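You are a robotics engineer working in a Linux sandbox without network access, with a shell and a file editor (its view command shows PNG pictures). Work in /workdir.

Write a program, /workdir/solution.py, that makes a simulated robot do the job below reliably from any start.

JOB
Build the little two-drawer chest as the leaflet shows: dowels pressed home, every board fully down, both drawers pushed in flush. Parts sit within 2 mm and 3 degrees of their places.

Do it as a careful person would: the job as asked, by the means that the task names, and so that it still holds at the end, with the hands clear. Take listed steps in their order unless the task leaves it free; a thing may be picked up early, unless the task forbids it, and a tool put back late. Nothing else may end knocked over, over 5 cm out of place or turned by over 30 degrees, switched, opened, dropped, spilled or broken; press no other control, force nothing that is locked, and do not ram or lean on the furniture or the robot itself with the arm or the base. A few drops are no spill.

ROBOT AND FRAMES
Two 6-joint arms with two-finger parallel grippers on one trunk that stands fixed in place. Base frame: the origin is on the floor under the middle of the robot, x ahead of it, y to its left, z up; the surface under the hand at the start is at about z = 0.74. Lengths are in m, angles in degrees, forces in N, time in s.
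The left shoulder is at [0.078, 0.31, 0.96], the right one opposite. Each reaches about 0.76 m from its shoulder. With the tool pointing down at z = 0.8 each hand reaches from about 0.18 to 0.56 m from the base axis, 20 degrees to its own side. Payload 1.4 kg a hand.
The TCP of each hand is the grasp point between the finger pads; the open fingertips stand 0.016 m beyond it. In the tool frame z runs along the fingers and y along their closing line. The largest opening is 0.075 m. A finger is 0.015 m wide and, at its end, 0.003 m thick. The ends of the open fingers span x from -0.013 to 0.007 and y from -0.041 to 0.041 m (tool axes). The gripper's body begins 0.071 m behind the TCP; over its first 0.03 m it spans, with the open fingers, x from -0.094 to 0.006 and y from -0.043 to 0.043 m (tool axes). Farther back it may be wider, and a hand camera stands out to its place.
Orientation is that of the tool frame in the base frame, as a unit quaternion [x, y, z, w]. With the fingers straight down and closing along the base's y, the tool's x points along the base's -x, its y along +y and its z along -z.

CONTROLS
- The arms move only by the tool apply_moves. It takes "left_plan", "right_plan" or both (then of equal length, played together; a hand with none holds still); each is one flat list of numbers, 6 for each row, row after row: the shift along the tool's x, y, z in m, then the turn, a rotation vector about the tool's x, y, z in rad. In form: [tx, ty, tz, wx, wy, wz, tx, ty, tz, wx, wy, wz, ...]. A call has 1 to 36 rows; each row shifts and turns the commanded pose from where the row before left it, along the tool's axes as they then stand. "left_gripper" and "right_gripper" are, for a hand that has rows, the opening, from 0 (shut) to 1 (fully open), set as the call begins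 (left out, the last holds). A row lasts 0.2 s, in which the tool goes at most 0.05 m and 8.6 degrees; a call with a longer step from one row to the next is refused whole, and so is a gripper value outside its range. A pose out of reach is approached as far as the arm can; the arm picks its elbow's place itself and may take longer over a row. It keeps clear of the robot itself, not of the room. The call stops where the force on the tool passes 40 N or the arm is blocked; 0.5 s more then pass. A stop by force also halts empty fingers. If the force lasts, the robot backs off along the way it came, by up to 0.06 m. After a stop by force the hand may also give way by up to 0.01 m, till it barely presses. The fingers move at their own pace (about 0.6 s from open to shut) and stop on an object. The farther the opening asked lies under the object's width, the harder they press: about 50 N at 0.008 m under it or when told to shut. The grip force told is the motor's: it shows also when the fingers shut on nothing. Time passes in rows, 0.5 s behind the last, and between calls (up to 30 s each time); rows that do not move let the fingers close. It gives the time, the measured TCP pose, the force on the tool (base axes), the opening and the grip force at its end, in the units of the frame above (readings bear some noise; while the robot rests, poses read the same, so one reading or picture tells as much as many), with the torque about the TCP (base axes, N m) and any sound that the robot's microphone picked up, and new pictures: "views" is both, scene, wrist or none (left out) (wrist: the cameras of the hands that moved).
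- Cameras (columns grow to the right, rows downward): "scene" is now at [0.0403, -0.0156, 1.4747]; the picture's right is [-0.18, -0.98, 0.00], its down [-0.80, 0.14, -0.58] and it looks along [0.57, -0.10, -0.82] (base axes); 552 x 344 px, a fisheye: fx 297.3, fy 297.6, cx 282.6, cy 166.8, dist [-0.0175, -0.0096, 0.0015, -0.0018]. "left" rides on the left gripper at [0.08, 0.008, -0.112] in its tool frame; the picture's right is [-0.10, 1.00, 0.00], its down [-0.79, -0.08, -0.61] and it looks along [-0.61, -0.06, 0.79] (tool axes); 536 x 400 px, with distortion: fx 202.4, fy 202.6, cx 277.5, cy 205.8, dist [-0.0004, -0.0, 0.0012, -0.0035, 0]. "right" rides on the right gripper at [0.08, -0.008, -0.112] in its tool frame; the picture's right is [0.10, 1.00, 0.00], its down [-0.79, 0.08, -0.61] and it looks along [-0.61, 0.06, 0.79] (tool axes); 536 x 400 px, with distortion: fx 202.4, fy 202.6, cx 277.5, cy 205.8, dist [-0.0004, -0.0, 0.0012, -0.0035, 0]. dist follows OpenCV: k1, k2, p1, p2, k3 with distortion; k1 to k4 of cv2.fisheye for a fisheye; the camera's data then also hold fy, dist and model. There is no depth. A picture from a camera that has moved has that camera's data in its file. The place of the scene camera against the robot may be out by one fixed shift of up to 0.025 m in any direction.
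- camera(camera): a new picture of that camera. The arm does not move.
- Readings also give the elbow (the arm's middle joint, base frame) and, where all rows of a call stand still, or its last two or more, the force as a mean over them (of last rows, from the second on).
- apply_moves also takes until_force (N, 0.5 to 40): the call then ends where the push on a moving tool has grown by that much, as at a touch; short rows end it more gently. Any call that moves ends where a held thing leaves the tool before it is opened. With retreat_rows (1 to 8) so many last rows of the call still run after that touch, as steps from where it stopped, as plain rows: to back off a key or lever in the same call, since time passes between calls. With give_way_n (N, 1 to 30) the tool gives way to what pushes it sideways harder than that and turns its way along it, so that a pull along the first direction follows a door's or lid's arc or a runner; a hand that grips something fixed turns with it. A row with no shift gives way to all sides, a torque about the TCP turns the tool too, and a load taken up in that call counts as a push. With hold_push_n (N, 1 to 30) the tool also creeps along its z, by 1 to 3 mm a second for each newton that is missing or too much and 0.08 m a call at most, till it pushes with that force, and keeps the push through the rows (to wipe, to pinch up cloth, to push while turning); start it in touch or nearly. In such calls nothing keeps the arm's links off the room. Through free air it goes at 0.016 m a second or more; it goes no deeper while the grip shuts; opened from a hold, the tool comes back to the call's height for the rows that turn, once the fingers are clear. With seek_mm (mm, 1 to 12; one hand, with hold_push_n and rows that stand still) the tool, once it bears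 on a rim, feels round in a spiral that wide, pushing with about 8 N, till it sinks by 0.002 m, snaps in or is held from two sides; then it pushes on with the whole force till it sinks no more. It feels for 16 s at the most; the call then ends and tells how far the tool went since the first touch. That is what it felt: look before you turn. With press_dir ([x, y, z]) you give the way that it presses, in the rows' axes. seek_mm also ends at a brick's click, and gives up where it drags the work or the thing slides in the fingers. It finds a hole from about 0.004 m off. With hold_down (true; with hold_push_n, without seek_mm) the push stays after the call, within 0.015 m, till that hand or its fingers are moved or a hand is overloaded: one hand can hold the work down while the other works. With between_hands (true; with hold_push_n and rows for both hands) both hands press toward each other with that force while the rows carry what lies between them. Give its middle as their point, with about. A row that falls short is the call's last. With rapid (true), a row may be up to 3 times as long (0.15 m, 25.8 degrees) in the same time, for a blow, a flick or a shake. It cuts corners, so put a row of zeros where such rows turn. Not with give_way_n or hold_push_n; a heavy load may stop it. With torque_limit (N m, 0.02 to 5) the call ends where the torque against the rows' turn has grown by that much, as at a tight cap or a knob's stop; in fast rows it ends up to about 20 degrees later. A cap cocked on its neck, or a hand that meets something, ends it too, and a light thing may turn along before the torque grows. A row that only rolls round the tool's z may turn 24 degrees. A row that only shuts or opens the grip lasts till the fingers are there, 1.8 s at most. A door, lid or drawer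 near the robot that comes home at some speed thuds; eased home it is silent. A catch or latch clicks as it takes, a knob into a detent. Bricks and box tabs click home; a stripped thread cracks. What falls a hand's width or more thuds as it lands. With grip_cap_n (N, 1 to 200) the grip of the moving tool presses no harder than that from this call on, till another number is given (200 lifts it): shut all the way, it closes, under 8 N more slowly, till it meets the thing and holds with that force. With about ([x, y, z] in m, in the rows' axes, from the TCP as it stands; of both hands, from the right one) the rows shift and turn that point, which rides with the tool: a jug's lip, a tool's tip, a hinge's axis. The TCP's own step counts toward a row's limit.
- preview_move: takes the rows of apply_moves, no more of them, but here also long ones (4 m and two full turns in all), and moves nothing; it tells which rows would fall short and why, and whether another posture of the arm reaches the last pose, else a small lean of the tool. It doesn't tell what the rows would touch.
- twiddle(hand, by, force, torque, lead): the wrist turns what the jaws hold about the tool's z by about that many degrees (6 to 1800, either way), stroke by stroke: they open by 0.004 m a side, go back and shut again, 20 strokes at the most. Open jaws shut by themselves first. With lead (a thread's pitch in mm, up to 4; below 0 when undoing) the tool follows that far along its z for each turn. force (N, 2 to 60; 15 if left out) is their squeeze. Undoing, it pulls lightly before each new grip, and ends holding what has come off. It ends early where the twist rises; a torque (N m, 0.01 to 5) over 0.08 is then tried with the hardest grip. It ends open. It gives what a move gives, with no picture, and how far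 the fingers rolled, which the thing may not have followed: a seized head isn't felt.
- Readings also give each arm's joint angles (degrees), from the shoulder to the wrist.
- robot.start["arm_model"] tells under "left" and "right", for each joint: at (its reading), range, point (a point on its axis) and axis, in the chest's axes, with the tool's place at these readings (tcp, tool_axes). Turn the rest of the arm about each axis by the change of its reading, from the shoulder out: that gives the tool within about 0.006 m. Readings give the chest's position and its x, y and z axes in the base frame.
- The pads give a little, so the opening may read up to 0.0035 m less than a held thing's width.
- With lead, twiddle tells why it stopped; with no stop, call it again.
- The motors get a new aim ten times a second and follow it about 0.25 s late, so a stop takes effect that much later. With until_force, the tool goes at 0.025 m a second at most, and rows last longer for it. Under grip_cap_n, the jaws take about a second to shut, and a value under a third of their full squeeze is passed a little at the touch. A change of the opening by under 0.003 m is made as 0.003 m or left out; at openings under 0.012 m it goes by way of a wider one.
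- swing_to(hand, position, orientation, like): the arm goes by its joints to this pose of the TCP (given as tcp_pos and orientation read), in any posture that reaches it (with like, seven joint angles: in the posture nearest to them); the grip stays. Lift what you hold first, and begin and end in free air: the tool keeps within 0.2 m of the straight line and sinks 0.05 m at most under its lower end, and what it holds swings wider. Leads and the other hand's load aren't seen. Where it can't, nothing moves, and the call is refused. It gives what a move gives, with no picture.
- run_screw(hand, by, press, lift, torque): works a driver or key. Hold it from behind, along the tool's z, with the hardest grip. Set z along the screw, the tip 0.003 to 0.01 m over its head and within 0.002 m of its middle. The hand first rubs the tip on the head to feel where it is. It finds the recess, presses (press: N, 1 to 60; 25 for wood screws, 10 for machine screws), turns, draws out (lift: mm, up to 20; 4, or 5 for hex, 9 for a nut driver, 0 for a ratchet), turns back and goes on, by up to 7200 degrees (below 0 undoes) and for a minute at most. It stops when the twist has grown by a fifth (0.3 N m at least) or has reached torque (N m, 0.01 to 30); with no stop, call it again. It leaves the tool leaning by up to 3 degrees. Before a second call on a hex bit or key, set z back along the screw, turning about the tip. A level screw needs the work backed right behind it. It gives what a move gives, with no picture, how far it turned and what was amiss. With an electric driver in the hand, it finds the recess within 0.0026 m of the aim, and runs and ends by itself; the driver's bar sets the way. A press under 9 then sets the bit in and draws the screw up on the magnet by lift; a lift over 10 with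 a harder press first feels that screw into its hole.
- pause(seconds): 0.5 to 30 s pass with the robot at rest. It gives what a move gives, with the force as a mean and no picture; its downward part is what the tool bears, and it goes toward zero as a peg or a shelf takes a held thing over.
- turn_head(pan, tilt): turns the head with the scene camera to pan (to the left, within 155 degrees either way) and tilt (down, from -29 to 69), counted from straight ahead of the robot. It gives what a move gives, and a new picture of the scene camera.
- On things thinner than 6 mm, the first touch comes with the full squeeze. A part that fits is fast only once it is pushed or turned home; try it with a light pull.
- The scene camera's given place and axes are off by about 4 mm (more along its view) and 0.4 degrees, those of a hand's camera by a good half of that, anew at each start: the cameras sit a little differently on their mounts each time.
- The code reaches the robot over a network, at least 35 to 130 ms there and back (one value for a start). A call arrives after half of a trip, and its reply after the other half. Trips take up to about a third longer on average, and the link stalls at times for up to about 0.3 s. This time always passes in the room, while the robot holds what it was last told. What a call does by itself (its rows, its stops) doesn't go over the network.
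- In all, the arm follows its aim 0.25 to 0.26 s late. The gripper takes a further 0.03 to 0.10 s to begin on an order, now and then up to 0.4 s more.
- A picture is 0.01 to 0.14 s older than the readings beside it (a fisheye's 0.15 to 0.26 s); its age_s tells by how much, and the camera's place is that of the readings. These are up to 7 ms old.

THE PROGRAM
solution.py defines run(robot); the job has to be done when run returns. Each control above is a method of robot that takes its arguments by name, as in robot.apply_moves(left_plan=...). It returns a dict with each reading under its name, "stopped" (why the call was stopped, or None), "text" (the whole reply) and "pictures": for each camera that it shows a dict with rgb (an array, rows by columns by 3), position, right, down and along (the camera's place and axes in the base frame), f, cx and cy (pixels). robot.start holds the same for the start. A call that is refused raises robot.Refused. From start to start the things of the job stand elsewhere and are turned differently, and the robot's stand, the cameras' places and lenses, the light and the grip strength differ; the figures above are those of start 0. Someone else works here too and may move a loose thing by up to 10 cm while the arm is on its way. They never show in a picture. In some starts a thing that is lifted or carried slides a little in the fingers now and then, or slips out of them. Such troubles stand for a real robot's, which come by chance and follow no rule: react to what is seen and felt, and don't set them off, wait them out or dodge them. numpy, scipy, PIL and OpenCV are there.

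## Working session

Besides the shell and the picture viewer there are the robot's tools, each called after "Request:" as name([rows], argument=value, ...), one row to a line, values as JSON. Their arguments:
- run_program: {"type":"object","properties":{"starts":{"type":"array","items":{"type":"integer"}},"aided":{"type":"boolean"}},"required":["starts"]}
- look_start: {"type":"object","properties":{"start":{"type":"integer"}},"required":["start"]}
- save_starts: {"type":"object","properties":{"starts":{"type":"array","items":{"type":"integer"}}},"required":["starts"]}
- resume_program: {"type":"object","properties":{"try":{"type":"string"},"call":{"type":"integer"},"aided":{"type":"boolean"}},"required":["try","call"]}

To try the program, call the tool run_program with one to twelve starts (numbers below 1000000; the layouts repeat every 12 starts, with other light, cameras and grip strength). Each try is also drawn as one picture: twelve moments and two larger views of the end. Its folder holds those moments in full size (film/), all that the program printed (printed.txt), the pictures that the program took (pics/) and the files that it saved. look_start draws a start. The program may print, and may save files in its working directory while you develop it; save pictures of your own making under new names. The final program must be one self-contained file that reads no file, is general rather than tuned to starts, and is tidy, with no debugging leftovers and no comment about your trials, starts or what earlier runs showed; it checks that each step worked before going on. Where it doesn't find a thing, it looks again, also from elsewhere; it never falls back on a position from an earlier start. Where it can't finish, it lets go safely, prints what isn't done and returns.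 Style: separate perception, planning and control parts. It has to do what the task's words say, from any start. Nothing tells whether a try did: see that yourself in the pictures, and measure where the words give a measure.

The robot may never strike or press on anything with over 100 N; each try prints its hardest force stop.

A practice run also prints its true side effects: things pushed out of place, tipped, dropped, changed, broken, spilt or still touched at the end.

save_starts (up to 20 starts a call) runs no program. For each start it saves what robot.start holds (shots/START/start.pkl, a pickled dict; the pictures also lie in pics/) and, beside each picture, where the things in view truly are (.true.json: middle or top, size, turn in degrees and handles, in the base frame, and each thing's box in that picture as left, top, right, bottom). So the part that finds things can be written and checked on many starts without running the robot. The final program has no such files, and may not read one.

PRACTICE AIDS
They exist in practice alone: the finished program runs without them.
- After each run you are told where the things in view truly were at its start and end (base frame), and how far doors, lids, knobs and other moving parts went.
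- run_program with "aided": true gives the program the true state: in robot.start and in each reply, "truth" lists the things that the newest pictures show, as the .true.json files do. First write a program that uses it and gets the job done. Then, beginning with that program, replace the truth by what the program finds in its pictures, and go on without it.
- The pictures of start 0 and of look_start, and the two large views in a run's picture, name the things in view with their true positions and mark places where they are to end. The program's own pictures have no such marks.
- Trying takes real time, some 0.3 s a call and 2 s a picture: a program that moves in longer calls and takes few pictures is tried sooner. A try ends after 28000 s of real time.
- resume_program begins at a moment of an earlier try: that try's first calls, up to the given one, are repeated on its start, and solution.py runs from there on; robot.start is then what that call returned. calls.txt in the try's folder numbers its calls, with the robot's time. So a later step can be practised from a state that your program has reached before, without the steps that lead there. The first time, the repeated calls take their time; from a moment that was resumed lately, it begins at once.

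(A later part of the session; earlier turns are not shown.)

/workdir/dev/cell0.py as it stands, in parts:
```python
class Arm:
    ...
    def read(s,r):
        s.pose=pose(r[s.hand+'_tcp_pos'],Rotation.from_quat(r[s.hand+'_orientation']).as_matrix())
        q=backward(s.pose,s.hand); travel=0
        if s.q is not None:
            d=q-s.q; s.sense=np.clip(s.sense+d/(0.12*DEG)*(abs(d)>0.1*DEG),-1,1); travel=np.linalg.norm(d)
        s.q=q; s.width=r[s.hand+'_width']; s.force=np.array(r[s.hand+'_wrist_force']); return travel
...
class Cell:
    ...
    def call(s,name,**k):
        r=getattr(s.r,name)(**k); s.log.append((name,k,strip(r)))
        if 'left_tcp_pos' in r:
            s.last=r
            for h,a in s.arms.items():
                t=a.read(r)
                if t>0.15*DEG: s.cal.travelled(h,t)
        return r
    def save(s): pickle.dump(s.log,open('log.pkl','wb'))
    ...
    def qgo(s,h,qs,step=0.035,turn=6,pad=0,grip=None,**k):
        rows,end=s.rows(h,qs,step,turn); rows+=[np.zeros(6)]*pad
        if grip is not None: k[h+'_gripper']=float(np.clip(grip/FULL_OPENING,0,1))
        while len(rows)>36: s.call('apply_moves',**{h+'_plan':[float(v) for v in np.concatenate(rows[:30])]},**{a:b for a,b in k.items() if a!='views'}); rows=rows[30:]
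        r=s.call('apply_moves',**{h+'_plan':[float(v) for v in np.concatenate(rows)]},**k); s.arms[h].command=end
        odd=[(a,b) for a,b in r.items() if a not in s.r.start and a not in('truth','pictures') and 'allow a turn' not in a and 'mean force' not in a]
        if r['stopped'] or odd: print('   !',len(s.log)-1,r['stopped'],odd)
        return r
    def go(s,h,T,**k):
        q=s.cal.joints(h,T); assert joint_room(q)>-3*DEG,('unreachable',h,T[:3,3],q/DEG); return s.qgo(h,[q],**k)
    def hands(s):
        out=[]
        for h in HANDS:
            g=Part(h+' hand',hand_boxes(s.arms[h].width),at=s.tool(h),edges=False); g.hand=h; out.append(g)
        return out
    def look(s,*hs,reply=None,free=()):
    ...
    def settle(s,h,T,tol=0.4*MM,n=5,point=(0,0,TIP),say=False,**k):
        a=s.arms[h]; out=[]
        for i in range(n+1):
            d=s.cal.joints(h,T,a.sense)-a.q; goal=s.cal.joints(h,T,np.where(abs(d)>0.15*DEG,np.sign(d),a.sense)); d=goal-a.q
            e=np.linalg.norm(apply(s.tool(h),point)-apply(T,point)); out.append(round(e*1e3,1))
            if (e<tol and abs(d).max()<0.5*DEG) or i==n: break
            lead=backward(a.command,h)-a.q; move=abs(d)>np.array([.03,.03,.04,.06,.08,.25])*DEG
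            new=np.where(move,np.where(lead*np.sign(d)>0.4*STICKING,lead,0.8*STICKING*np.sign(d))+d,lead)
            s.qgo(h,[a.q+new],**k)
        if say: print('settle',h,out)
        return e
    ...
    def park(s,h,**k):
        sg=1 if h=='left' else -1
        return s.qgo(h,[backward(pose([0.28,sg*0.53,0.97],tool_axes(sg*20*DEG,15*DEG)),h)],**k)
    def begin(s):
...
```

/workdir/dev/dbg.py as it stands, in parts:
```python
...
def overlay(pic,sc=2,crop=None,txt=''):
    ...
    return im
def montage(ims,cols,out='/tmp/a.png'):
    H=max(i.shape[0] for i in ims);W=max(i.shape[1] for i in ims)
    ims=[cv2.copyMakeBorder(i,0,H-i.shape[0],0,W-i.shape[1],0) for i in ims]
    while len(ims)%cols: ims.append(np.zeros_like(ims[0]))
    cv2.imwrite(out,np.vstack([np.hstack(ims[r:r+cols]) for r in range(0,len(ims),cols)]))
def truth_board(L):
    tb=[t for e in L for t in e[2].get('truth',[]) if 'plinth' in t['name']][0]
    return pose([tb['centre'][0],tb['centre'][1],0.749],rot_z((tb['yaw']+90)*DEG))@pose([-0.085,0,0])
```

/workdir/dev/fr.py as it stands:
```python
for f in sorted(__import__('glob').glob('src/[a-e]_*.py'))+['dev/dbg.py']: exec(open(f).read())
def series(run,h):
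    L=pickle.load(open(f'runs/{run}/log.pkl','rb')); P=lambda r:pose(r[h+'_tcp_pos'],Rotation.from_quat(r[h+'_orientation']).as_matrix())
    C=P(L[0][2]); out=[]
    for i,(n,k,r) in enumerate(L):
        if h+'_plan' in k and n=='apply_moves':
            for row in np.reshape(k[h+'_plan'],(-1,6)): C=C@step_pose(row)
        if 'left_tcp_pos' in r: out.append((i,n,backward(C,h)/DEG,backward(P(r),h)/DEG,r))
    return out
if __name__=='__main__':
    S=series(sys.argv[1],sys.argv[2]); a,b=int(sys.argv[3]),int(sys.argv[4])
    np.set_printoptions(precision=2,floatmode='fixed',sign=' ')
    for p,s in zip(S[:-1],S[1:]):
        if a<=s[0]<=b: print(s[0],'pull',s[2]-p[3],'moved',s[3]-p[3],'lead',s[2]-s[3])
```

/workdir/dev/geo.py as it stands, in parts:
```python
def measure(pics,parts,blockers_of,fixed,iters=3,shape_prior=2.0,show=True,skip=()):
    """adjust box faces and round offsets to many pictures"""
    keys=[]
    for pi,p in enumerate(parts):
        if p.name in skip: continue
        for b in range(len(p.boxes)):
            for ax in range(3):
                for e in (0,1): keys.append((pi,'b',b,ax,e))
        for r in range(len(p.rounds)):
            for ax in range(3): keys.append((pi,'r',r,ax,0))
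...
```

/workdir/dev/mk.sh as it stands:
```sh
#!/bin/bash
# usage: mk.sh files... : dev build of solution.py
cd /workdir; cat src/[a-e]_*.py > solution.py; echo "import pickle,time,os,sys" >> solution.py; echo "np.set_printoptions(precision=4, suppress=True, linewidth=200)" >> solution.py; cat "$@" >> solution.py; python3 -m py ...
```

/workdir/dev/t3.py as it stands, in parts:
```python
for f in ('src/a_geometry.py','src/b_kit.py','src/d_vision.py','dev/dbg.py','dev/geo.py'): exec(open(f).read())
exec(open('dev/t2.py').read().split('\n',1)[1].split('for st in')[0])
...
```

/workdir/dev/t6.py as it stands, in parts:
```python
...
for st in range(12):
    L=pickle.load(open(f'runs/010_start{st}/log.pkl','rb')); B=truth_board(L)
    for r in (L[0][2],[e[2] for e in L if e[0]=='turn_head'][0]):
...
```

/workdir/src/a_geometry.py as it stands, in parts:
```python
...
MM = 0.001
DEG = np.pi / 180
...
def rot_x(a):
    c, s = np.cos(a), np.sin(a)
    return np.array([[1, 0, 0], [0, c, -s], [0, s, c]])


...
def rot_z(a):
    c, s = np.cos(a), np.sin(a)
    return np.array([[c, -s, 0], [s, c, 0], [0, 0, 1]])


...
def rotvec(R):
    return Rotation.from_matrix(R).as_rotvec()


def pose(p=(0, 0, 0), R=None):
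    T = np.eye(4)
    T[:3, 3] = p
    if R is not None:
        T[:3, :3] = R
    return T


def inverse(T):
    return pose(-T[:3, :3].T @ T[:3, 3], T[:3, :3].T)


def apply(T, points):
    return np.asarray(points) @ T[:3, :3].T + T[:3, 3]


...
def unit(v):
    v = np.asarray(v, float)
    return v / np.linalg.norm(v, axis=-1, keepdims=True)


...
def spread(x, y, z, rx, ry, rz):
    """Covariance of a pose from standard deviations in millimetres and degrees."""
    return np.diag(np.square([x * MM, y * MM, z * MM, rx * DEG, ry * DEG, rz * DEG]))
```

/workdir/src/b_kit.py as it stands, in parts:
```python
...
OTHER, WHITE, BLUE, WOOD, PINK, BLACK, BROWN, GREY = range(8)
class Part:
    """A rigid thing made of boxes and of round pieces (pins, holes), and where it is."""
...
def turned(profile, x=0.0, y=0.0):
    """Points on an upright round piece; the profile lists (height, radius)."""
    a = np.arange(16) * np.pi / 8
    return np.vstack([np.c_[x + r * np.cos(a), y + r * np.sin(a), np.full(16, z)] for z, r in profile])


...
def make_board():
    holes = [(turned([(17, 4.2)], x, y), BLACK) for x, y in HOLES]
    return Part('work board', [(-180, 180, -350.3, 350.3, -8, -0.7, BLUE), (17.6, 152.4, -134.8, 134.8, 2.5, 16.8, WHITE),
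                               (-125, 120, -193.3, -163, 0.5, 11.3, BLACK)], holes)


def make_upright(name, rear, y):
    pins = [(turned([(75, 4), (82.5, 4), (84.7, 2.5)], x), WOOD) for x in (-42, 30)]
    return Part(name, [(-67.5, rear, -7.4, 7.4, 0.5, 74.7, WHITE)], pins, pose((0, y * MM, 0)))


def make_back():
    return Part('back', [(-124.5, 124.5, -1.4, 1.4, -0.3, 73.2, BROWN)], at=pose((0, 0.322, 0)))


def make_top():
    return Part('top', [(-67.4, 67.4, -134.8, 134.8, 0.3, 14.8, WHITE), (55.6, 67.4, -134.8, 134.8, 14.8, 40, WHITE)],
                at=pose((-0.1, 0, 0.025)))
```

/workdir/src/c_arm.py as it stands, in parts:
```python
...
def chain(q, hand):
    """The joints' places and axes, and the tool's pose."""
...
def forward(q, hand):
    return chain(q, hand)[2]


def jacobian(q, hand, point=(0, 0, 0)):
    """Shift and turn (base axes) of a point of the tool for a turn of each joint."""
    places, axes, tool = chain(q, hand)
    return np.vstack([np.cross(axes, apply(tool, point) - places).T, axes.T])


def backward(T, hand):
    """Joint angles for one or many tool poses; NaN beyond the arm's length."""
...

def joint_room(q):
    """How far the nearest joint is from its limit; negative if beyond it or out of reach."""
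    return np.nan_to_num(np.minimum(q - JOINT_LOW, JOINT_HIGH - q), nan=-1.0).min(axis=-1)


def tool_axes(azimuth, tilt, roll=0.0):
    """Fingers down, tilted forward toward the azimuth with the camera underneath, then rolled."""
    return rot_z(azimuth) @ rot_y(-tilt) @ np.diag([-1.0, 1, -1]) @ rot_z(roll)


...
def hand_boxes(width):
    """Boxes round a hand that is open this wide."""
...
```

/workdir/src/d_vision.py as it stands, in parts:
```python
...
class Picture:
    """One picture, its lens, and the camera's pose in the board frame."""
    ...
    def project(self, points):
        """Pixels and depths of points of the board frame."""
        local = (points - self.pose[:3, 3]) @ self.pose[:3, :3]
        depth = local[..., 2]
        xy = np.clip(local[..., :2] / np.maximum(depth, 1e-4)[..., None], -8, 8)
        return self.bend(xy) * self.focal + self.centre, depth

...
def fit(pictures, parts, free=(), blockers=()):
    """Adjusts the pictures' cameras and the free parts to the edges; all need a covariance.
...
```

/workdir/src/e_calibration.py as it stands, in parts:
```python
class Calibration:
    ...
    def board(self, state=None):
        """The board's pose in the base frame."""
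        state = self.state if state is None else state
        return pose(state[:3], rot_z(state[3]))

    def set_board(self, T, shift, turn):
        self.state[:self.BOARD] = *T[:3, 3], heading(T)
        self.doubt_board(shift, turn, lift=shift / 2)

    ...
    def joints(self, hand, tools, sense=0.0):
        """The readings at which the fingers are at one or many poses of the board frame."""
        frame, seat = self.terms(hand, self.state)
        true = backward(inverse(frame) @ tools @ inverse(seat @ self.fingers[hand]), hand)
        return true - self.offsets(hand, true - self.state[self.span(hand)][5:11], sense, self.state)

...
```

```bash
cd /workdir; python3 - <<'E'
s=open('src/c_arm.py').read()
s=s.replace('''def joint_room(q):''','''def read_joints(reply, hand):
    """Joint angles that agree best with the rounded readings of joints, elbow and tool."""
    angles = reply[hand + '_joint angles']
    side = -1 if hand == 'left' else 1
    q = np.array([side * angles[0], angles[1], angles[3], angles[4], side * (angles[5] - 90), side * angles[6]]) * DEG
    places, axes, tool = chain(q, hand)
    elbow = np.cross(axes, places[2] - places).T * [1, 1, 0, 0, 0, 0]
    turn = Rotation.from_quat(reply[hand + '_orientation']).as_matrix() @ tool[:3, :3].T
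    J = np.vstack([np.eye(6), jacobian(q, hand), elbow[:2]])
    gap = np.r_[np.zeros(6), reply[hand + '_tcp_pos'] - tool[:3, 3], rotvec(turn), (reply[hand + '_elbow'] - places[2])[:2]]
    weight = 1 / np.r_[[0.04 * DEG] * 6, [0.06 * MM] * 3, [0.05 * DEG] * 3, [0.12 * MM] * 2]
    return q + np.linalg.lstsq(J * weight[:, None], gap * weight, rcond=None)[0]


def joint_room(q):''')
open('src/c_arm.py','w').write(s)
s=open('dev/cell0.py').read()
s=s.replace("""        s.pose=pose(r[s.hand+'_tcp_pos'],Rotation.from_quat(r[s.hand+'_orientation']).as_matrix())
        q=backward(s.pose,s.hand); travel=0""","""        q=read_joints(r,s.hand); s.pose=forward(q,s.hand); travel=0""")
s=s.replace("out.append(round(e*1e3,1))","out.append(float(round(e*1e3,1)))").replace("(abs(d)>0.1*DEG)","(abs(d)>0.07*DEG)")
open('dev/cell0.py','w').write(s)
s=open('dev/fr.py').read()
s=s.replace("backward(P(r),h)/DEG,r","read_joints(r,h)/DEG,r").replace("C=P(L[0][2])","C=forward(read_joints(L[0][2],h),h)").replace("        if 'left_tcp_pos' in r","        if n=='swing_to' and k['hand']==h: C=pose(k['position'],Rotation.from_quat(k['orientation']).as_matrix())\n        if 'left_tcp_pos' in r")
open('dev/fr.py','w').write(s)
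E
cat > dev/x2.py <<'E'
def run(robot):
    c=Cell(robot)
    try:
        h='right'; a=c.arms[h]; T0=pose([0.5,-0.2,0.92],tool_axes(0.2,0.35)); q0=backward(T0,h); c.qgo(h,[q0])
        c.call('swing_to',hand=h,position=[float(v) for v in a.command[:3,3]],orientation=[float(v) for v in Rotation.from_matrix(a.command[:3,:3]).as_quat()])
        def ramp(q,n):
            q0=backward(a.command,h); c.qgo(h,[q0+(q-q0)*(i+1)/n for i in range(n)])
        for j,d in ((3,.15),(4,.12),(1,.08),(2,.1),(0,.04)):
            ramp(a.q,1); base=a.q.copy(); out=[]
            for i in list(range(1,13))+list(range(11,-7,-1)):
                q=base.copy(); q[j]+=i*d*DEG; ramp(q,1); out.append((a.q-base)/DEG)
            out=np.array(out); print('j',j+1,d,' '.join('%.2f'%v for v in out[:,j]),'others',np.ptp(out,axis=0).round(2))
        for j,d in ((3,1.5),(4,1.2),(1,0.9),(2,1.0)):
          for n in (1,8):
            out=[]
            for i in range(8):
                ramp(a.q,1); q=a.q.copy(); q[j]+=d*DEG*(1 if i%4<2 else -1); ramp(q,n); out.append((q-a.q)[j]/DEG)
            print('ramp j',j+1,n,' '.join('%.2f'%v for v in out))
        q=a.q+np.array([.5,1,-1,1.5,1,1])*DEG; ramp(q,1); print((q-a.q)/DEG)
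        for i in range(2): c.call('pause',seconds=3); print((q-a.q)/DEG)
        for i in range(2): c.qgo(h,[q],pad=10); print((q-a.q)/DEG)
    finally: c.save()
E
dev/mk.sh dev/cell0.py dev/x2.py
```

```text
(no output)
```

Request:
run_program(starts=[0], aided=true)

```text
start 0: the program ran to its end; ended at 278 s after 290 calls; force stops 0; side effects: none; picture: runs/012_start0/film.png
truly, at the start (base frame, m): chest plinth middle [0.62, 0.015, 0.757], turned -90.0 degrees; chest side middle [0.535, 0.294, 0.791], turned -90.0 degrees; chest partition middle [0.528, 0.2, 0.791], turned -90.0 degrees; chest side middle [0.535, 0.247, 0.791], turned -90.0 degrees; hardboard back middle [0.535, 0.337, 0.786], turned 0.0 degrees; chest top middle [0.435, 0.015, 0.794], turned -90.0 degrees; trinket drawer middle [0.451, -0.265, 0.785], turned -90.0 degrees; trinket drawer middle [0.623, -0.265, 0.785], turned -90.0 degrees; fluted dowel middle [0.51, -0.143, 0.753], turned 88.0 degrees; fluted dowel middle [0.46, -0.189, 0.753], turned 73.0 degrees; fluted dowel middle [0.709, -0.187, 0.753], turned 15.0 degrees; fluted dowel middle [0.67, -0.186, 0.753], turned -4.0 degrees; fluted dowel middle [0.737, -0.126, 0.744], turned 5.0 degrees; fluted dowel middle [0.534, -0.136, 0.753], turned 57.0 degrees; blue work board middle [0.535, 0.015, 0.757], turned -90.0 degrees; purple t-shirt middle [0.579, 0.557, 0.773], its own corners (two of the hem, then the upper outer ends) [[0.601, 0.501, 0.741], [0.554, 0.551, 0.741], [0.59, 0.663, 0.744], [0.615, 0.585, 0.741]], the middle of its top edge [0.609, 0.57, 0.802], 18% lying open
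truly, at the end (base frame, m): chest plinth middle [0.62, 0.015, 0.757], turned -90.0 degrees; chest side middle [0.535, 0.294, 0.791], turned -90.0 degrees; chest partition middle [0.528, 0.2, 0.791], turned -90.0 degrees; chest side middle [0.535, 0.247, 0.791], turned -90.0 degrees; hardboard back middle [0.535, 0.337, 0.786], turned 0.0 degrees; chest top middle [0.435, 0.015, 0.794], turned -90.0 degrees; trinket drawer middle [0.451, -0.265, 0.785], turned -90.0 degrees; trinket drawer middle [0.623, -0.265, 0.785], turned -90.0 degrees; fluted dowel middle [0.51, -0.143, 0.753], turned 88.0 degrees; fluted dowel middle [0.46, -0.189, 0.753], turned 73.0 degrees; fluted dowel middle [0.709, -0.187, 0.753], turned 15.0 degrees; fluted dowel middle [0.67, -0.186, 0.753], turned -4.0 degrees; fluted dowel middle [0.737, -0.126, 0.744], turned 5.0 degrees; fluted dowel middle [0.534, -0.136, 0.753], turned 57.0 degrees; blue work board middle [0.535, 0.015, 0.757], turned -90.0 degrees; folded teal t-shirt middle [0.56, -0.483, 0.771], turned -89.0 degrees
j 4 0.15 0.03 0.03 0.12 0.20 0.24 0.59 0.68 0.73 0.70 1.09 1.10 1.32 1.34 1.35 1.48 1.46 1.39 1.48 1.45 1.42 1.35 0.90 0.78 0.49 0.51 0.48 0.15 -0.05 -0.05 -0.02 others [0.22 0.24 0.74 1.53 0.16 0.06]
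j 5 0.12 -0.01 -0.02 0.01 0.22 0.22 0.22 0.22 0.48 0.55 0.66 0.80 0.80 0.81 0.81 0.81 0.81 0.70 0.70 0.70 0.75 0.75 0.58 0.59 0.58 0.58 0.17 0.11 0.12 0.12 -0.05 others [0.27 0.17 0.71 0.12 0.86 0.1 ]
j 2 0.08 -0.00 -0.01 0.00 0.04 0.04 0.04 0.16 0.17 0.21 0.21 0.22 0.29 0.40 0.40 0.51 0.52 0.50 0.47 0.44 0.42 0.42 0.42 0.42 0.40 0.40 0.20 0.17 0.17 0.17 0.15 others [0.14 0.53 1.15 0.24 0.1  0.05]
j 3 0.1 0.20 0.42 0.65 0.37 0.31 0.52 0.88 0.88 0.88 1.46 1.49 1.08 1.08 1.08 0.73 0.73 0.70 0.70 0.32 0.32 0.29 0.29 -0.17 -0.18 -0.20 -0.20 -0.39 -0.45 -0.46 -0.68 others [0.1  0.14 2.17 0.19 0.07 0.06]
j 1 0.04 -0.01 0.03 0.02 0.02 0.14 0.14 0.14 0.27 0.27 0.28 0.27 0.36 0.33 0.33 0.28 0.28 0.28 0.12 0.13 0.13 0.12 0.08 -0.02 -0.02 -0.12 -0.12 -0.08 -0.17 -0.19 -0.20 others [0.57 0.12 0.19 0.09 0.12 0.09]
ramp j 4 1 0.72 1.11 -0.55 -0.55 0.53 0.87 -0.59 -0.52
ramp j 4 8 0.70 0.81 -0.28 -0.50 0.97 1.03 -0.22 -0.04
ramp j 5 1 0.56 0.46 -0.50 -0.48 0.55 0.46 -0.55 -0.49
ramp j 5 8 0.73 0.58 -0.64 -0.74 0.58 0.63 -0.64 -0.72
ramp j 2 1 0.35 0.36 -0.31 -0.36 0.37 0.38 -0.15 -0.33
ramp j 2 8 0.20 0.50 -0.40 -0.42 0.16 0.46 -0.27 -0.40
ramp j 3 1 0.31 0.57 0.35 -0.03 0.39 0.33 -0.27 -0.02
ramp j 3 8 -0.14 -0.01 -0.02 0.27 0.02 0.20 0.04 0.40
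[-0.2999  0.6596 -0.5364  0.9119  0.4287  0.0181]
[-0.3174  0.6118 -0.4788  0.7756  0.2142 -0.1881]
[-0.3092  0.5538 -0.4014  0.7131  0.2294 -0.1884]
[-0.306   0.5393 -0.3996  0.7338  0.2281 -0.1869]
[-0.3155  0.5373 -0.3968  0.7376  0.232  -0.1918]
```

```bash
cd /workdir; python3 - <<'E'
import sys; sys.argv=['']; __name__='x'
exec(open('dev/fr.py').read())
S=series('012_start0','right')
import cv2
W=np.full((900,1500,3),255,np.uint8)
c=np.array([s[2] for s in S[3:]]); q=np.array([s[3] for s in S[3:]]); F=np.array([s[4]['right_wrist_force'] for s in S[3:]])
for j in range(5):
    m=c[0,j]
    for arr,col in ((c,(255,0,0)),(q,(0,0,255))):
        pts=np.c_[np.arange(len(c))*5+20,90+180*j-(arr[:,j]-m)*45].astype(np.int32); cv2.polylines(W,[pts],False,col,1,cv2.LINE_AA)
    cv2.putText(W,'j%d'%(j+1),(0,60+180*j),0,0.5,(0,0,0))
cv2.imwrite('/tmp/a.png',W)
E
```

```text
(no output)
```

View /tmp/a.png

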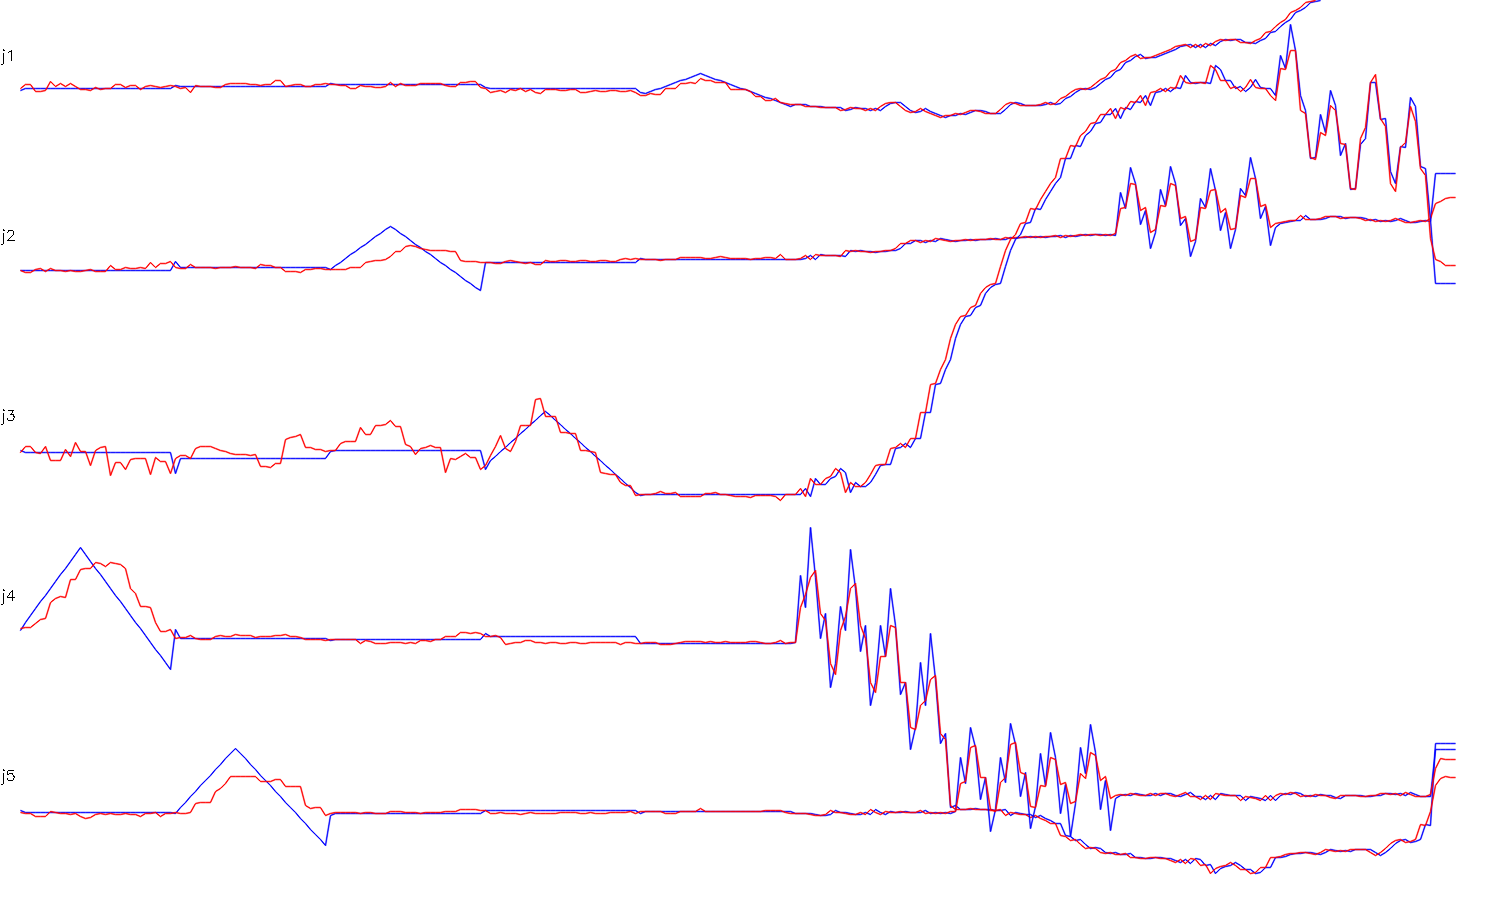

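```bash
cd /workdir; python3 - <<'E'
import sys; sys.argv=['']; __name__='x'
exec(open('dev/fr.py').read())
S=series('012_start0','right')
np.set_printoptions(precision=1,floatmode='fixed',sign=' ')
for a,b in ((3,33),(65,95),(96,126)):
    E=np.array([(forward(s[3]*DEG,'right')[:3,3]-forward(s[2]*DEG,'right')[:3,3])*1e3 for s in S[a:b]])
    P=np.array([s[4]['right_tcp_pos'] for s in S[a:b]])*1e3; P-=P[0]
    print('x ',P[:,0]);print('z ',P[:,2]);print('ex',E[:,0]);print('ez',E[:,2]); print('dt',np.diff([s[4]['t'] for s in S[a:b]])[:10]); print('Fx',np.array([s[4]['right_wrist_force'][0] for s in S[a:b]]))
E
```

```text
x  [ 0.0 -0.8 -0.9 -0.4 -0.6 -1.6 -1.8 -2.0 -2.3 -3.2 -4.3 -5.6 -5.5 -5.6 -4.2 -6.3 -6.4 -6.3 -3.9 -5.1 -5.0 -3.9 -3.2 -2.7 -1.5 -1.6  0.0 -0.2  0.9  0.9]
z  [ 0.0 -0.3 -0.4 -0.3 -0.3 -0.8  0.2  0.4  0.5 -0.6 -0.3 -1.7 -0.9 -1.0  0.3 -1.1 -1.3 -1.5  0.8  0.0  0.0  0.4 -0.2 -0.3 -0.2 -0.1  0.8 -0.2 -0.1 -0.1]
ex [ 0.0 -0.2  0.4  1.4  1.8  1.5  1.9  2.3  2.6  2.3  1.8  1.1  1.9  1.1  1.9 -0.8 -1.5 -2.0 -0.2 -2.0 -2.5 -2.1 -2.0 -2.1 -1.5 -2.2 -1.2 -2.1 -1.5 -2.2]
ez [ 0.4 -0.2 -0.2  0.0  0.1 -0.3  0.8  1.1  1.3  0.3  0.7 -0.6  0.3  0.1  1.3 -0.2 -0.5 -0.8  1.4  0.5  0.4  0.7  0.0 -0.2 -0.2 -0.2  0.6 -0.5 -0.6 -0.7]
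dt [ 0.7  1.0  0.8  0.7  0.8  0.7  0.8  0.7  0.8  0.9]
Fx [-0.5  2.7  2.4 -3.0 -3.7  2.3 -3.7 -1.7  1.7  2.9 -1.2  1.0  2.2 -0.2 -5.1  2.7  2.1 -2.4 -2.4  0.8 -0.9 -2.4  1.9 -2.3  0.4 -0.3  0.5  0.2  0.0 -0.5]
x  [ 0.0  0.0 -0.6 -0.9 -0.7 -0.7 -1.9 -1.5 -1.5 -2.2 -2.2 -2.3 -2.9 -2.3 -2.4 -0.5 -0.4  0.5 -0.5 -0.6 -0.7 -0.6 -0.6  1.7  0.3  0.4 -0.2 -0.4 -0.1 -0.1]
z  [ 0.0  0.0 -0.7 -1.1 -1.3 -1.3 -2.8 -2.9 -3.0 -4.3 -4.3 -4.5 -5.5 -5.6 -5.6 -4.4 -4.3 -3.2 -3.7 -3.6 -3.6 -3.4 -3.4 -0.6 -2.1 -2.0 -0.9 -0.9 -0.6 -0.5]
ex [-0.1  0.1 -0.5 -0.7 -0.5 -0.4 -1.6 -1.1 -1.0 -1.7 -1.6 -1.7 -2.2 -1.7 -1.8 -0.0  0.1  0.9 -0.1 -0.3 -0.4 -0.4 -0.4  1.8  0.4  0.4 -0.3 -0.5 -0.3 -0.3]
ez [-0.1  0.6  0.5  0.7  1.1  1.7  0.8  1.2  1.7  1.1  1.7  2.1  1.7  0.9  0.3  1.0  0.5  1.0 -0.2 -0.7 -1.3 -1.7 -2.3 -0.1 -2.2 -2.7 -2.1 -2.8 -3.1 -3.6]
dt [ 0.7  0.8  0.7  0.8  0.8  0.7  0.8  0.8  0.8  0.7]
Fx [ 0.6  1.1  2.3  1.7 -0.8 -0.3 -3.4 -3.7 -2.3 -2.6 -2.1 -1.3 -0.5 -4.2 -1.5 -4.6 -4.8 -3.6  3.2  2.5  2.6  0.0 -0.9  0.1 -0.4  0.7  3.9  4.6  0.0  0.5]
x  [ 0.0 -0.8 -1.9 -2.8 -0.8 -0.8 -1.8 -3.5 -3.6 -3.6 -6.0 -6.1 -4.3 -4.4 -4.4 -2.6 -2.6 -2.6 -2.6 -0.8 -0.7 -0.7 -0.7  1.4  1.4  1.5  1.5  2.5  2.6  2.6]
z  [ 0.0 -1.1 -2.0 -3.1 -2.0 -1.8 -2.7 -4.4 -4.3 -4.3 -7.0 -7.2 -5.7 -5.6 -5.6 -4.0 -4.0 -3.7 -3.7 -1.9 -1.9 -1.6 -1.6  0.6  0.7  1.0  1.0  1.6  1.7  2.0]
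ex [-0.2 -0.4 -1.0 -1.5  0.9  1.4  0.9 -0.3  0.0  0.5 -1.5 -1.1  1.1  0.5  0.1  1.4  1.0  0.5  0.1  1.4  1.1  0.6  0.2  1.8  1.4  1.0  0.6  1.1  0.8  0.3]
ez [-0.5 -0.6 -1.0 -1.6  0.1  0.8  0.4 -0.8 -0.2  0.3 -1.9 -1.6  0.4 -0.0 -0.5  0.6  0.1 -0.1 -0.6  0.7  0.2 -0.1 -0.6  1.1  0.7  0.5 -0.0  0.1 -0.3 -0.5]
dt [ 0.7  0.8  0.7  0.8  0.8  0.7  0.9  0.7  0.8  0.8]
Fx [ 3.1  3.1  3.4  2.8 -3.0 -3.3  3.0  3.5  3.0  0.8  3.2  1.1 -2.2  0.0  0.3 -3.7 -4.2 -0.1  0.5 -4.2 -4.5 -0.7 -1.0 -4.5 -3.9  0.0 -0.7 -4.2 -3.7 -0.8]
```

```bash
cd /workdir
cat >> src/b_kit.py <<'E'


def make_drawer(name):
    """A drawer; its frame is at the middle of the front's lower edge, with x toward the back."""
    boxes = [(0, 8, -55.5, 55.5, 0, 73, PINK), (8, 119, -50, -45, 0, 64, WOOD), (8, 119, 45, 50, 0, 64, WOOD),
             (114, 119, -45, 45, 0, 64, WOOD), (8, 114, -45, 45, 0, 5, WOOD)]
    knob = turned([(-20, 5), (-17, 8), (-13, 8)])[:, ::-1] + [0, 0, 36.5]
    return Part(name, boxes, [(knob, WOOD)])


def make_dowel(name):
    """A dowel; its frame is in its middle, with z along it."""
    return Part(name, rounds=[(turned([(-15, 2.6), (-13.3, 4), (13.3, 4), (15, 2.6)]), WOOD)])
E
cat > dev/t7.py <<'E'
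for f in sorted(__import__('glob').glob('src/[a-e]_*.py'))+['dev/dbg.py','dev/geo.py']: exec(open(f).read())
table=Part('table',[(-220,400,-900,900,-60,-9,GREY)],edges=False)
def blk(pic):
    g=Part('g',hand_boxes(0),at=pic.pose@pic.tool,edges=False); g.hand=pic.hand
    return [table,g]
def load010(st):
    L=pickle.load(open(f'runs/010_start{st}/log.pkl','rb')); B=truth_board(L); dr=[]; seen=[]
    for e in L:
        for t in e[2].get('truth',[]):
            if 'drawer' in t['name'] and not any(np.linalg.norm(np.subtract(t['centre'],c))<0.02 for c in seen):
                seen.append(t['centre']); d=make_drawer('drawer%d'%len(dr)); d.pose=inverse(B)@pose(t['centre'],rot_z((t['yaw']+90)*DEG))@pose([-0.0495,0,-0.0365]); dr.append(d)
    parts=[make_board(),make_upright('partition',54.2,185),make_upright('right',67.5,232),make_upright('left',67.5,279),make_back(),make_top()]+dr
    pics=[]
    for n,k,r in L[1:]:
        for h,d in r.get('pictures',{}).items():
            if h=='scene': continue
            pic=Picture(d,h); pic.tool=inverse(pic.given)@pose(r[h+'_tcp_pos'],Rotation.from_quat(r[h+'_orientation']).as_matrix())
            pic.pose=inverse(B)@pic.given; pic.cov=spread(10,10,10,3,3,3); q=fit([pic],parts,blockers=blk(pic))['work board']
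            if q[1]>0.6*q[0]: pics.append(pic)
    return L,B,parts,pics
if __name__=='__main__':
  ims=[]
  for st in (0,1,6,9):
    L,B,parts,pics=load010(st); print(st,len(pics))
    measure(pics,parts,blk,set(),iters=6,skip=[p.name for p in parts[:6]],shape_prior=1.0)
    ims.append(overlay(pics[-1],2,(130,120,400,280)))
  montage(ims,2)
E
OMP_NUM_THREADS=1 python3 dev/t7.py | grep -v "iter [0-4]"
```

```text
0 5
iter 5 rms 0.353 bias [-0.03 -0.12]
drawer0 box 0.0? 8.0? -55.5? 55.5? 0.0? 73.0?
drawer0 box 8.0? 118.2? -50.5? -44.0? 0.0? 62.8?
drawer0 box 8.0? 118.3? 46.5 50.1 0.0? 63.3?
drawer0 box 113.2? 118.3 -45.1? 45.8? 0.0? 62.5?
drawer0 box 8.0? 114.4? -46.1? 44.8 0.1? 5.5?
drawer0 rounds [(-16.7, -0.0, 44.5)]
drawer1 box 0.4 8.8? -56.2? 55.3 -1.1? 70.7?
drawer1 box 8.0? 117.8? -50.6? -44.8? 0.0? 63.5?
drawer1 box 8.0? 114.1? 46.7? 50.4 -3.1? 66.8?
drawer1 box 112.8? 117.8? -45.3? 43.1? 0.0? 63.5?
drawer1 box 8.0? 113.2? -44.8? 45.3? -0.0? 4.7?
drawer1 rounds [(-19.8, 0.8, 51.4)]
1 6
iter 5 rms 0.407 bias [-0.01 -0.28]
drawer0 box 0.0? 8.0? -55.5? 55.5? 0.0? 73.0?
drawer0 box 8.0? 120.0 -49.6? -43.4? 0.0? 65.0?
drawer0 box 8.0? 119.2? 44.8 50.2 0.0? 64.2?
drawer0 box 114.5 119.4 -45.0? 45.0? 0.6? 61.7?
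drawer0 box 8.0? 114.2? -45.7? 45.0? 0.0? 6.1?
drawer0 rounds [(-16.7, -0.0, 44.5)]
drawer1 box -0.2 7.4 -53.9 56.5? -0.1? 73.0?
drawer1 box 7.5 122.2? -48.7 -43.8 -4.3? 60.5?
drawer1 box 8.9? 119.0? 46.6? 51.2? 0.0? 64.1?
drawer1 box 114.1? 119.2? -45.0? 44.9? 0.0? 63.6?
drawer1 box 8.9? 113.3? -44.9? 45.1? 0.2? 7.6?
drawer1 rounds [(-16.8, 1.0, 47.1)]
6 6
iter 5 rms 0.316 bias [-0.06 -0.21]
drawer0 box -0.3 7.6 -55.5? 55.5? 0.0? 73.0?
drawer0 box 8.0? 119.0? -50.0? -45.0? 0.0? 64.0?
drawer0 box 8.0? 118.6? 45.0 50.8 0.2? 63.4?
drawer0 box 113.7? 118.4? -45.0? 46.5? 0.0? 63.7?
drawer0 box 8.0? 114.2? -45.0? 46.7? 0.0? 5.3?
drawer0 rounds [(-16.7, -0.0, 44.5)]
drawer1 box -0.5 7.3 -54.4 55.4 3.1? 74.0?
drawer1 box 8.0? 119.6? -49.0? -46.8? -0.7? 65.7?
drawer1 box 8.0? 119.7? 45.8? 50.1 -2.9? 66.6?
drawer1 box 114.7? 119.7? -44.6? 45.0? 0.0? 63.1?
drawer1 box 8.0? 114.7? -46.6? 45.0? 0.0? 4.5?
drawer1 rounds [(-16.1, -1.0, 43.9)]
9 6
iter 5 rms 0.348 bias [-0.06 -0.18]
drawer0 box 0.0? 8.0? -55.5? 55.5? 0.0? 73.0?
drawer0 box 8.0? 119.0 -53.8? -49.2? 2.1? 60.2?
drawer0 box 8.0? 118.9? 45.9 50.2 0.5? 64.0?
drawer0 box 114.0 118.9 -44.9? 44.1? -0.5? 64.0?
drawer0 box 8.0? 115.5? -47.6? 45.0? 0.0? 5.6?
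drawer0 rounds [(-16.7, -0.0, 44.5)]
drawer1 box -3.0? 4.8? -54.5 55.5? 0.2? 69.9?
drawer1 box 10.9? 119.8? -50.2 -46.0 -7.3? 65.0?
drawer1 box 3.6? 119.2? 48.4 52.1 1.0? 61.5?
drawer1 box 114.0 119.0 -45.3? 45.7? 0.2? 62.6?
drawer1 box 5.7? 114.0? -44.9? 48.4? 0.0? 1.2?
drawer1 rounds [(-16.7, -0.0, 44.5)]
```

```bash
cd /workdir; cat > dev/x3.py <<'E'
def view(c,h,cam,target,roll=0,v=-0.45):
    # tool pose with the camera at cam and the target in the free part of the picture
    seat=inverse(c.cal.fingers[h]); a=unit(np.subtract(target,cam)); d=unit(np.array([0,0,1.])-a*a[2])
    Rw=np.array([np.cross(d,a),d,a]).T@rot_z(roll)@rot_x(np.arctan(v))
    return pose(cam,Rw)@inverse(seat)
def run(robot):
    c=Cell(robot); c.verbose=False
    try:
        c.begin(); rng=np.random.default_rng(0); h='right'; n=0
        pts=np.array([[x,y,z] for b in hand_boxes(0.075) for x in b[0:2] for y in b[2:4] for z in b[4:6]])*MM
        for it in range(200000):
            if n>=22: break
            tgt=np.array([rng.choice([-0.09,0.08]),-0.285,0.04]); cam=tgt+rng.uniform(0.14,0.22)*unit([rng.uniform(-1,.6),rng.uniform(-1,1),rng.uniform(0.35,1)])
            T=view(c,h,cam,tgt,rng.uniform(-1.5,1.5),rng.uniform(-0.55,-0.3)); q=c.cal.joints(h,T)
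            if joint_room(q)<3*DEG: continue
            q0=c.arms[h].q
            if min(apply(c.cal.tool(h,q0+(q-q0)*s),pts)[:,2].min() for s in np.linspace(0,1,10))<0.105: continue
            r=c.go(h,T,pad=1,views='wrist'); c.look(h,reply=r); n+=1
        c.snap=[]
        c.park(h); B=inverse(c.cal.board())
        # the right hand seen by the left one
        c.go('left',B@pose([0.40,0.12,0.96],tool_axes(-70*DEG,35*DEG)),grip=0.075)
        for roll,w in ((0,0.0),(90,0.0),(90,0.04),(0,0.04)):
            c.go('right',B@pose([0.42,0.02,0.90],tool_axes(20*DEG,10*DEG,roll*DEG)),grip=w,pad=3); c.look('right','left')
            pickle.dump((c.pics,c.hands()),open('two%d.pkl'%len(c.snap),'wb')); c.snap.append(0)
        c.park('right')
        # under the top
        r=c.go('left',view(c,'left',[-0.29,0.10,0.05],[-0.1,0,0.02],0,-0.75),pad=1,views='wrist') if 0 else None
        c.park('left')
    finally: c.save(); pickle.dump(c.cal,open('cal.pkl','wb'))
E
sed -i 's/pickle.dump((c.pics,c.hands()),/pickle.dump(([(p.n,p.hand,p.pose) for p in c.pics],[g.pose for g in c.hands()]),/; s/pickle.dump(c.cal,/pickle.dump(c.cal.__dict__,/' dev/x3.py; dev/mk.sh dev/cell0.py dev/x3.py
```

```text
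(no output)
```

Request:
run_program(starts=[6], aided=true)

```text
start 6: the program crashed; ended at 137 s after 42 calls; force stops 0; side effects: none; picture: runs/013_start6/film.png
truly, at the start (base frame, m): chest plinth middle [0.588, -0.048, 0.757], turned -92.0 degrees; chest side middle [0.512, 0.234, 0.791], turned -92.0 degrees; chest partition middle [0.503, 0.14, 0.791], turned -92.0 degrees; chest side middle [0.511, 0.187, 0.791], turned -92.0 degrees; hardboard back middle [0.514, 0.277, 0.786], turned -2.0 degrees; chest top middle [0.403, -0.041, 0.794], turned -92.0 degrees; trinket drawer middle [0.401, -0.335, 0.785], turned -156.0 degrees; trinket drawer middle [0.58, -0.328, 0.785], turned -92.0 degrees; fluted dowel middle [0.42, -0.194, 0.753], turned 112.0 degrees; fluted dowel middle [0.537, -0.196, 0.753], turned 50.0 degrees; fluted dowel middle [0.682, -0.267, 0.75], turned -33.0 degrees; purple t-shirt middle [0.529, 0.457, 0.773], its own corners (two of the hem, then the upper outer ends) [[0.551, 0.401, 0.741], [0.504, 0.451, 0.741], [0.54, 0.563, 0.744], [0.565, 0.485, 0.741]], the middle of its top edge [0.559, 0.47, 0.802], 18% lying open; blue work board middle [0.503, -0.045, 0.757], turned -92.0 degrees
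truly, at the end (base frame, m): chest plinth middle [0.588, -0.048, 0.757], turned -92.0 degrees; chest side middle [0.512, 0.234, 0.791], turned -92.0 degrees; chest partition middle [0.503, 0.14, 0.791], turned -92.0 degrees; chest side middle [0.511, 0.187, 0.791], turned -92.0 degrees; hardboard back middle [0.514, 0.277, 0.786], turned -2.0 degrees; chest top middle [0.403, -0.041, 0.794], turned -92.0 degrees; trinket drawer middle [0.401, -0.335, 0.785], turned -156.0 degrees; trinket drawer middle [0.58, -0.328, 0.785], turned -92.0 degrees; fluted dowel middle [0.537, -0.196, 0.753], turned 50.0 degrees; fluted dowel middle [0.682, -0.267, 0.75], turned -33.0 degrees; fluted dowel middle [0.67, -0.108, 0.753], turned -117.0 degrees; blue work board middle [0.503, -0.045, 0.757], turned -92.0 degrees; purple t-shirt middle [0.529, 0.457, 0.773], its own corners (two of the hem, then the upper outer ends) [[0.551, 0.401, 0.741], [0.504, 0.451, 0.741], [0.54, 0.563, 0.744], [0.565, 0.485, 0.741]], the middle of its top edge [0.559, 0.47, 0.802], 18% lying open; chest leaflet middle [0.851, -0.092, 0.873], turned -96.0 degrees
Traceback (most recent call last):
  File "solution.py", line 834, in run
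    c.go('right',B@pose([0.42,0.02,0.90],tool_axes(20*DEG,10*DEG,roll*DEG)),grip=w,pad=3); c.look('right','left')
    ~~~~^^^^^^^^^^^^^^^^^^^^^^^^^^^^^^^^^^^^^^^^^^^^^^^^^^^^^^^^^^^^^^^^^^^^^^^^^^^^^^^^^
  File "solution.py", line 761, in go
    q=s.cal.joints(h,T); assert joint_room(q)>-3*DEG,('unreachable',h,T[:3,3],q/DEG); return s.qgo(h,[q],**k)
                                ^^^^^^^^^^^^^^^^^^^^
AssertionError: ('unreachable', 'right', array([-0.0864,  0.06  ,  0.1538]), array([ 36.3094,  35.8453,  76.0261,  58.9803,   3.5238, 114.1077]))
```

```bash
cd /workdir; cat >> dev/dbg.py <<'E'
def load_log(run):
    L=pickle.load(open(f'runs/{run}/log.pkl','rb'))
    return L
def with_rgb(run,i,r):
    r=dict(r); r['pictures']={c:dict(p,rgb=cv2.imread(f'runs/{run}/pics/{i:03d}_{c}.png')[...,::-1]) for c,p in r.get('pictures',{}).items()}; return r
class Replay:
    def __init__(s,run): s.run=run; s.L=load_log(run); s.i=0; s.start=with_rgb(run,0,s.L[0][2])
    def __getattr__(s,name):
        def f(**k):
            s.i+=1; assert s.L[s.i][0]==name,(s.i,name,s.L[s.i][0]); return with_rgb(s.run,s.i,s.L[s.i][2])
        return f
E
cat > dev/t8.py <<'E'
__name__='x'; exec(open('dev/t7.py').read()); exec(open('dev/cell0.py').read())
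R=Replay('013_start6'); c=Cell(R); B=truth_board(R.L); c.cal.set_board(B,0.01,0.01); pics=[]
for t,nm in (([0.401,-0.335,0.785,-156],'d0'),([0.58,-0.328,0.785,-92],'d1')):
    d=make_drawer(nm); d.pose=inverse(B)@pose(t[:3],rot_z((t[3]+90)*DEG))@pose([-0.0495,0,-0.0365]); c.parts.append(d)
for n,k,r in R.L[1:]:
    r=c.call(n,**k)
    for h in r['pictures']:
        if h!='scene':
            p,=c.look(h,reply=r); p.tool=c.cal.fingers[h]; p.hands=c.hands(); pics.append(p)
def blk(pic):
    g=Part('g',hand_boxes(0.075),at=pic.pose@pic.tool,edges=False); g.hand=pic.hand
    return [table,g]
last=pics[-2:]
measure(pics[5:-2],c.parts,blk,set(),iters=8,skip=[p.name for p in c.parts[:6]],shape_prior=1.0)
ims=[overlay(p,1.5,(0,130,536,270)) for p in pics[10:-2:4]][:5]
p=last[1]; del p.outline; im=cv2.resize(p.rgb.astype(np.uint8)[...,::-1],None,fx=3,fy=3,interpolation=cv2.INTER_CUBIC)
for g in p.hands:
    for lo,hi,_ in g.boxes:
        u,z=p.project(apply(g.pose,np.array(list(itertools.product(*zip(lo,hi))))))
        if z.min()>0.03: cv2.polylines(im,[cv2.convexHull(((u+0.5)*3).astype(np.int32))],True,(0,255,0),1)
ims.append(im[::-1,::-1][300:705,400:1204].copy()); montage(ims,2)
E
OMP_NUM_THREADS=1 python3 dev/t8.py | grep -v "iter [0-6]"
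```

```text
[ WARN:0@0.309] global loadsave.cpp:275 findDecoder imread_('runs/013_start6/pics/005_left.png'): can't open/read file: check file path/integrity
Traceback (most recent call last):
  File "/workdir/dev/t8.py", line 6, in <module>
    r=c.call(n,**k)
  File "<string>", line 21, in call
  File "<string>", line 30, in f
  File "<string>", line 25, in with_rgb
TypeError: 'NoneType' object is not subscriptable
```

```bash
cd /workdir; head -12 runs/013_start6/calls.txt | cut -c1-150; ls runs/013_start6/pics | grep png | tr '\n' ' '; python3 -c "
import pickle;L=pickle.load(open('runs/013_start6/log.pkl','rb'));print([(i,n,list(r.get('pictures',{}))) for i,(n,k,r) in enumerate(L)][:12])"
```

```text
1 1.7 s apply_moves
2 4.4 s apply_moves
3 5.6 s turn_head
4 10.8 s apply_moves
5 13.7 s apply_moves
6 18.2 s apply_moves
7 22.1 s apply_moves
8 25.2 s apply_moves
9 29.7 s apply_moves
10 33.8 s apply_moves
11 36.7 s apply_moves
12 40.8 s apply_moves
000_left.png 000_right.png 000_scene.png 003_scene.png 004_left.png 006_left.png 007_left.png 009_left.png 010_left.png 013_right.png 015_right.png 016_right.png 018_right.png 019_right.png 022_right.png 023_right.png 025_right.png 026_right.png 028_right.png 030_right.png 031_right.png 033_right.png 034_right.png 035_right.png 037_right.png 038_right.png 040_right.png 041_right.png 043_right.png 045_right.png 046_right.png 047_right.png 049_right.png 050_right.png 051_right.png 053_right.png 059_right.png 060_left.png [(0, 'start', ['scene', 'right', 'left']), (1, 'apply_moves', []), (2, 'apply_moves', []), (3, 'turn_head', ['scene']), (4, 'apply_moves', ['left']), (5, 'apply_moves', ['left']), (6, 'apply_moves', ['left']), (7, 'apply_moves', ['left']), (8, 'apply_moves', ['left']), (9, 'apply_moves', []), (10, 'apply_moves',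 ['right']), (11, 'apply_moves', ['right'])]
```

```bash
cd /workdir; python3 - <<'E'
s=open('dev/dbg.py').read()
s=s.replace("""    return L
def with_rgb""","""    for c in ('left','right','scene'):
        files=sorted(glob.glob(f'runs/{run}/pics/*_{c}.png'),key=lambda f:int(os.path.basename(f).split('_')[0])); ps=[e[2]['pictures'][c] for e in L if c in e[2].get('pictures',{})]
        for p,f in zip(ps,files if len(files)==len(ps) else files[len(files)-len(ps):]): p['file']=f
    return L
def with_rgb""").replace("f'runs/{run}/pics/{i:03d}_{c}.png'","p['file']")
open('dev/dbg.py','w').write(s)
E
OMP_NUM_THREADS=1 python3 dev/t8.py | grep -v "iter [0-6]"
```

```text
iter 7 rms 0.342 bias [0.22 0.01]
d0 box 0.3 7.7 -55.0 55.5 0.9 73.2
d0 box 5.8? 119.1 -49.9 -44.6 -2.6? 63.4
d0 box 9.2 119.3 46.2 50.8 -2.7? 63.1
d0 box 114.3 119.1 -43.2? 44.8 1.3? 62.9
d0 box 8.0 114.5 -44.5 45.2 0.5? 4.4
d0 rounds [(-16.9, -0.3, 44.8)]
d1 box 0.2 7.8 -55.1 54.9 1.1 73.3
d1 box 7.9? 135.8? -50.4 -47.4 -3.8? 63.2
d1 box 8.4? 118.0? 46.8 50.3 -4.0? 63.1
d1 box 116.1 121.3 -44.3 44.7 2.6? 61.4
d1 box 8.0? 115.0? -45.3? 41.5 0.6? 3.8?
d1 rounds [(-15.1, -0.3, 42.7)]
```

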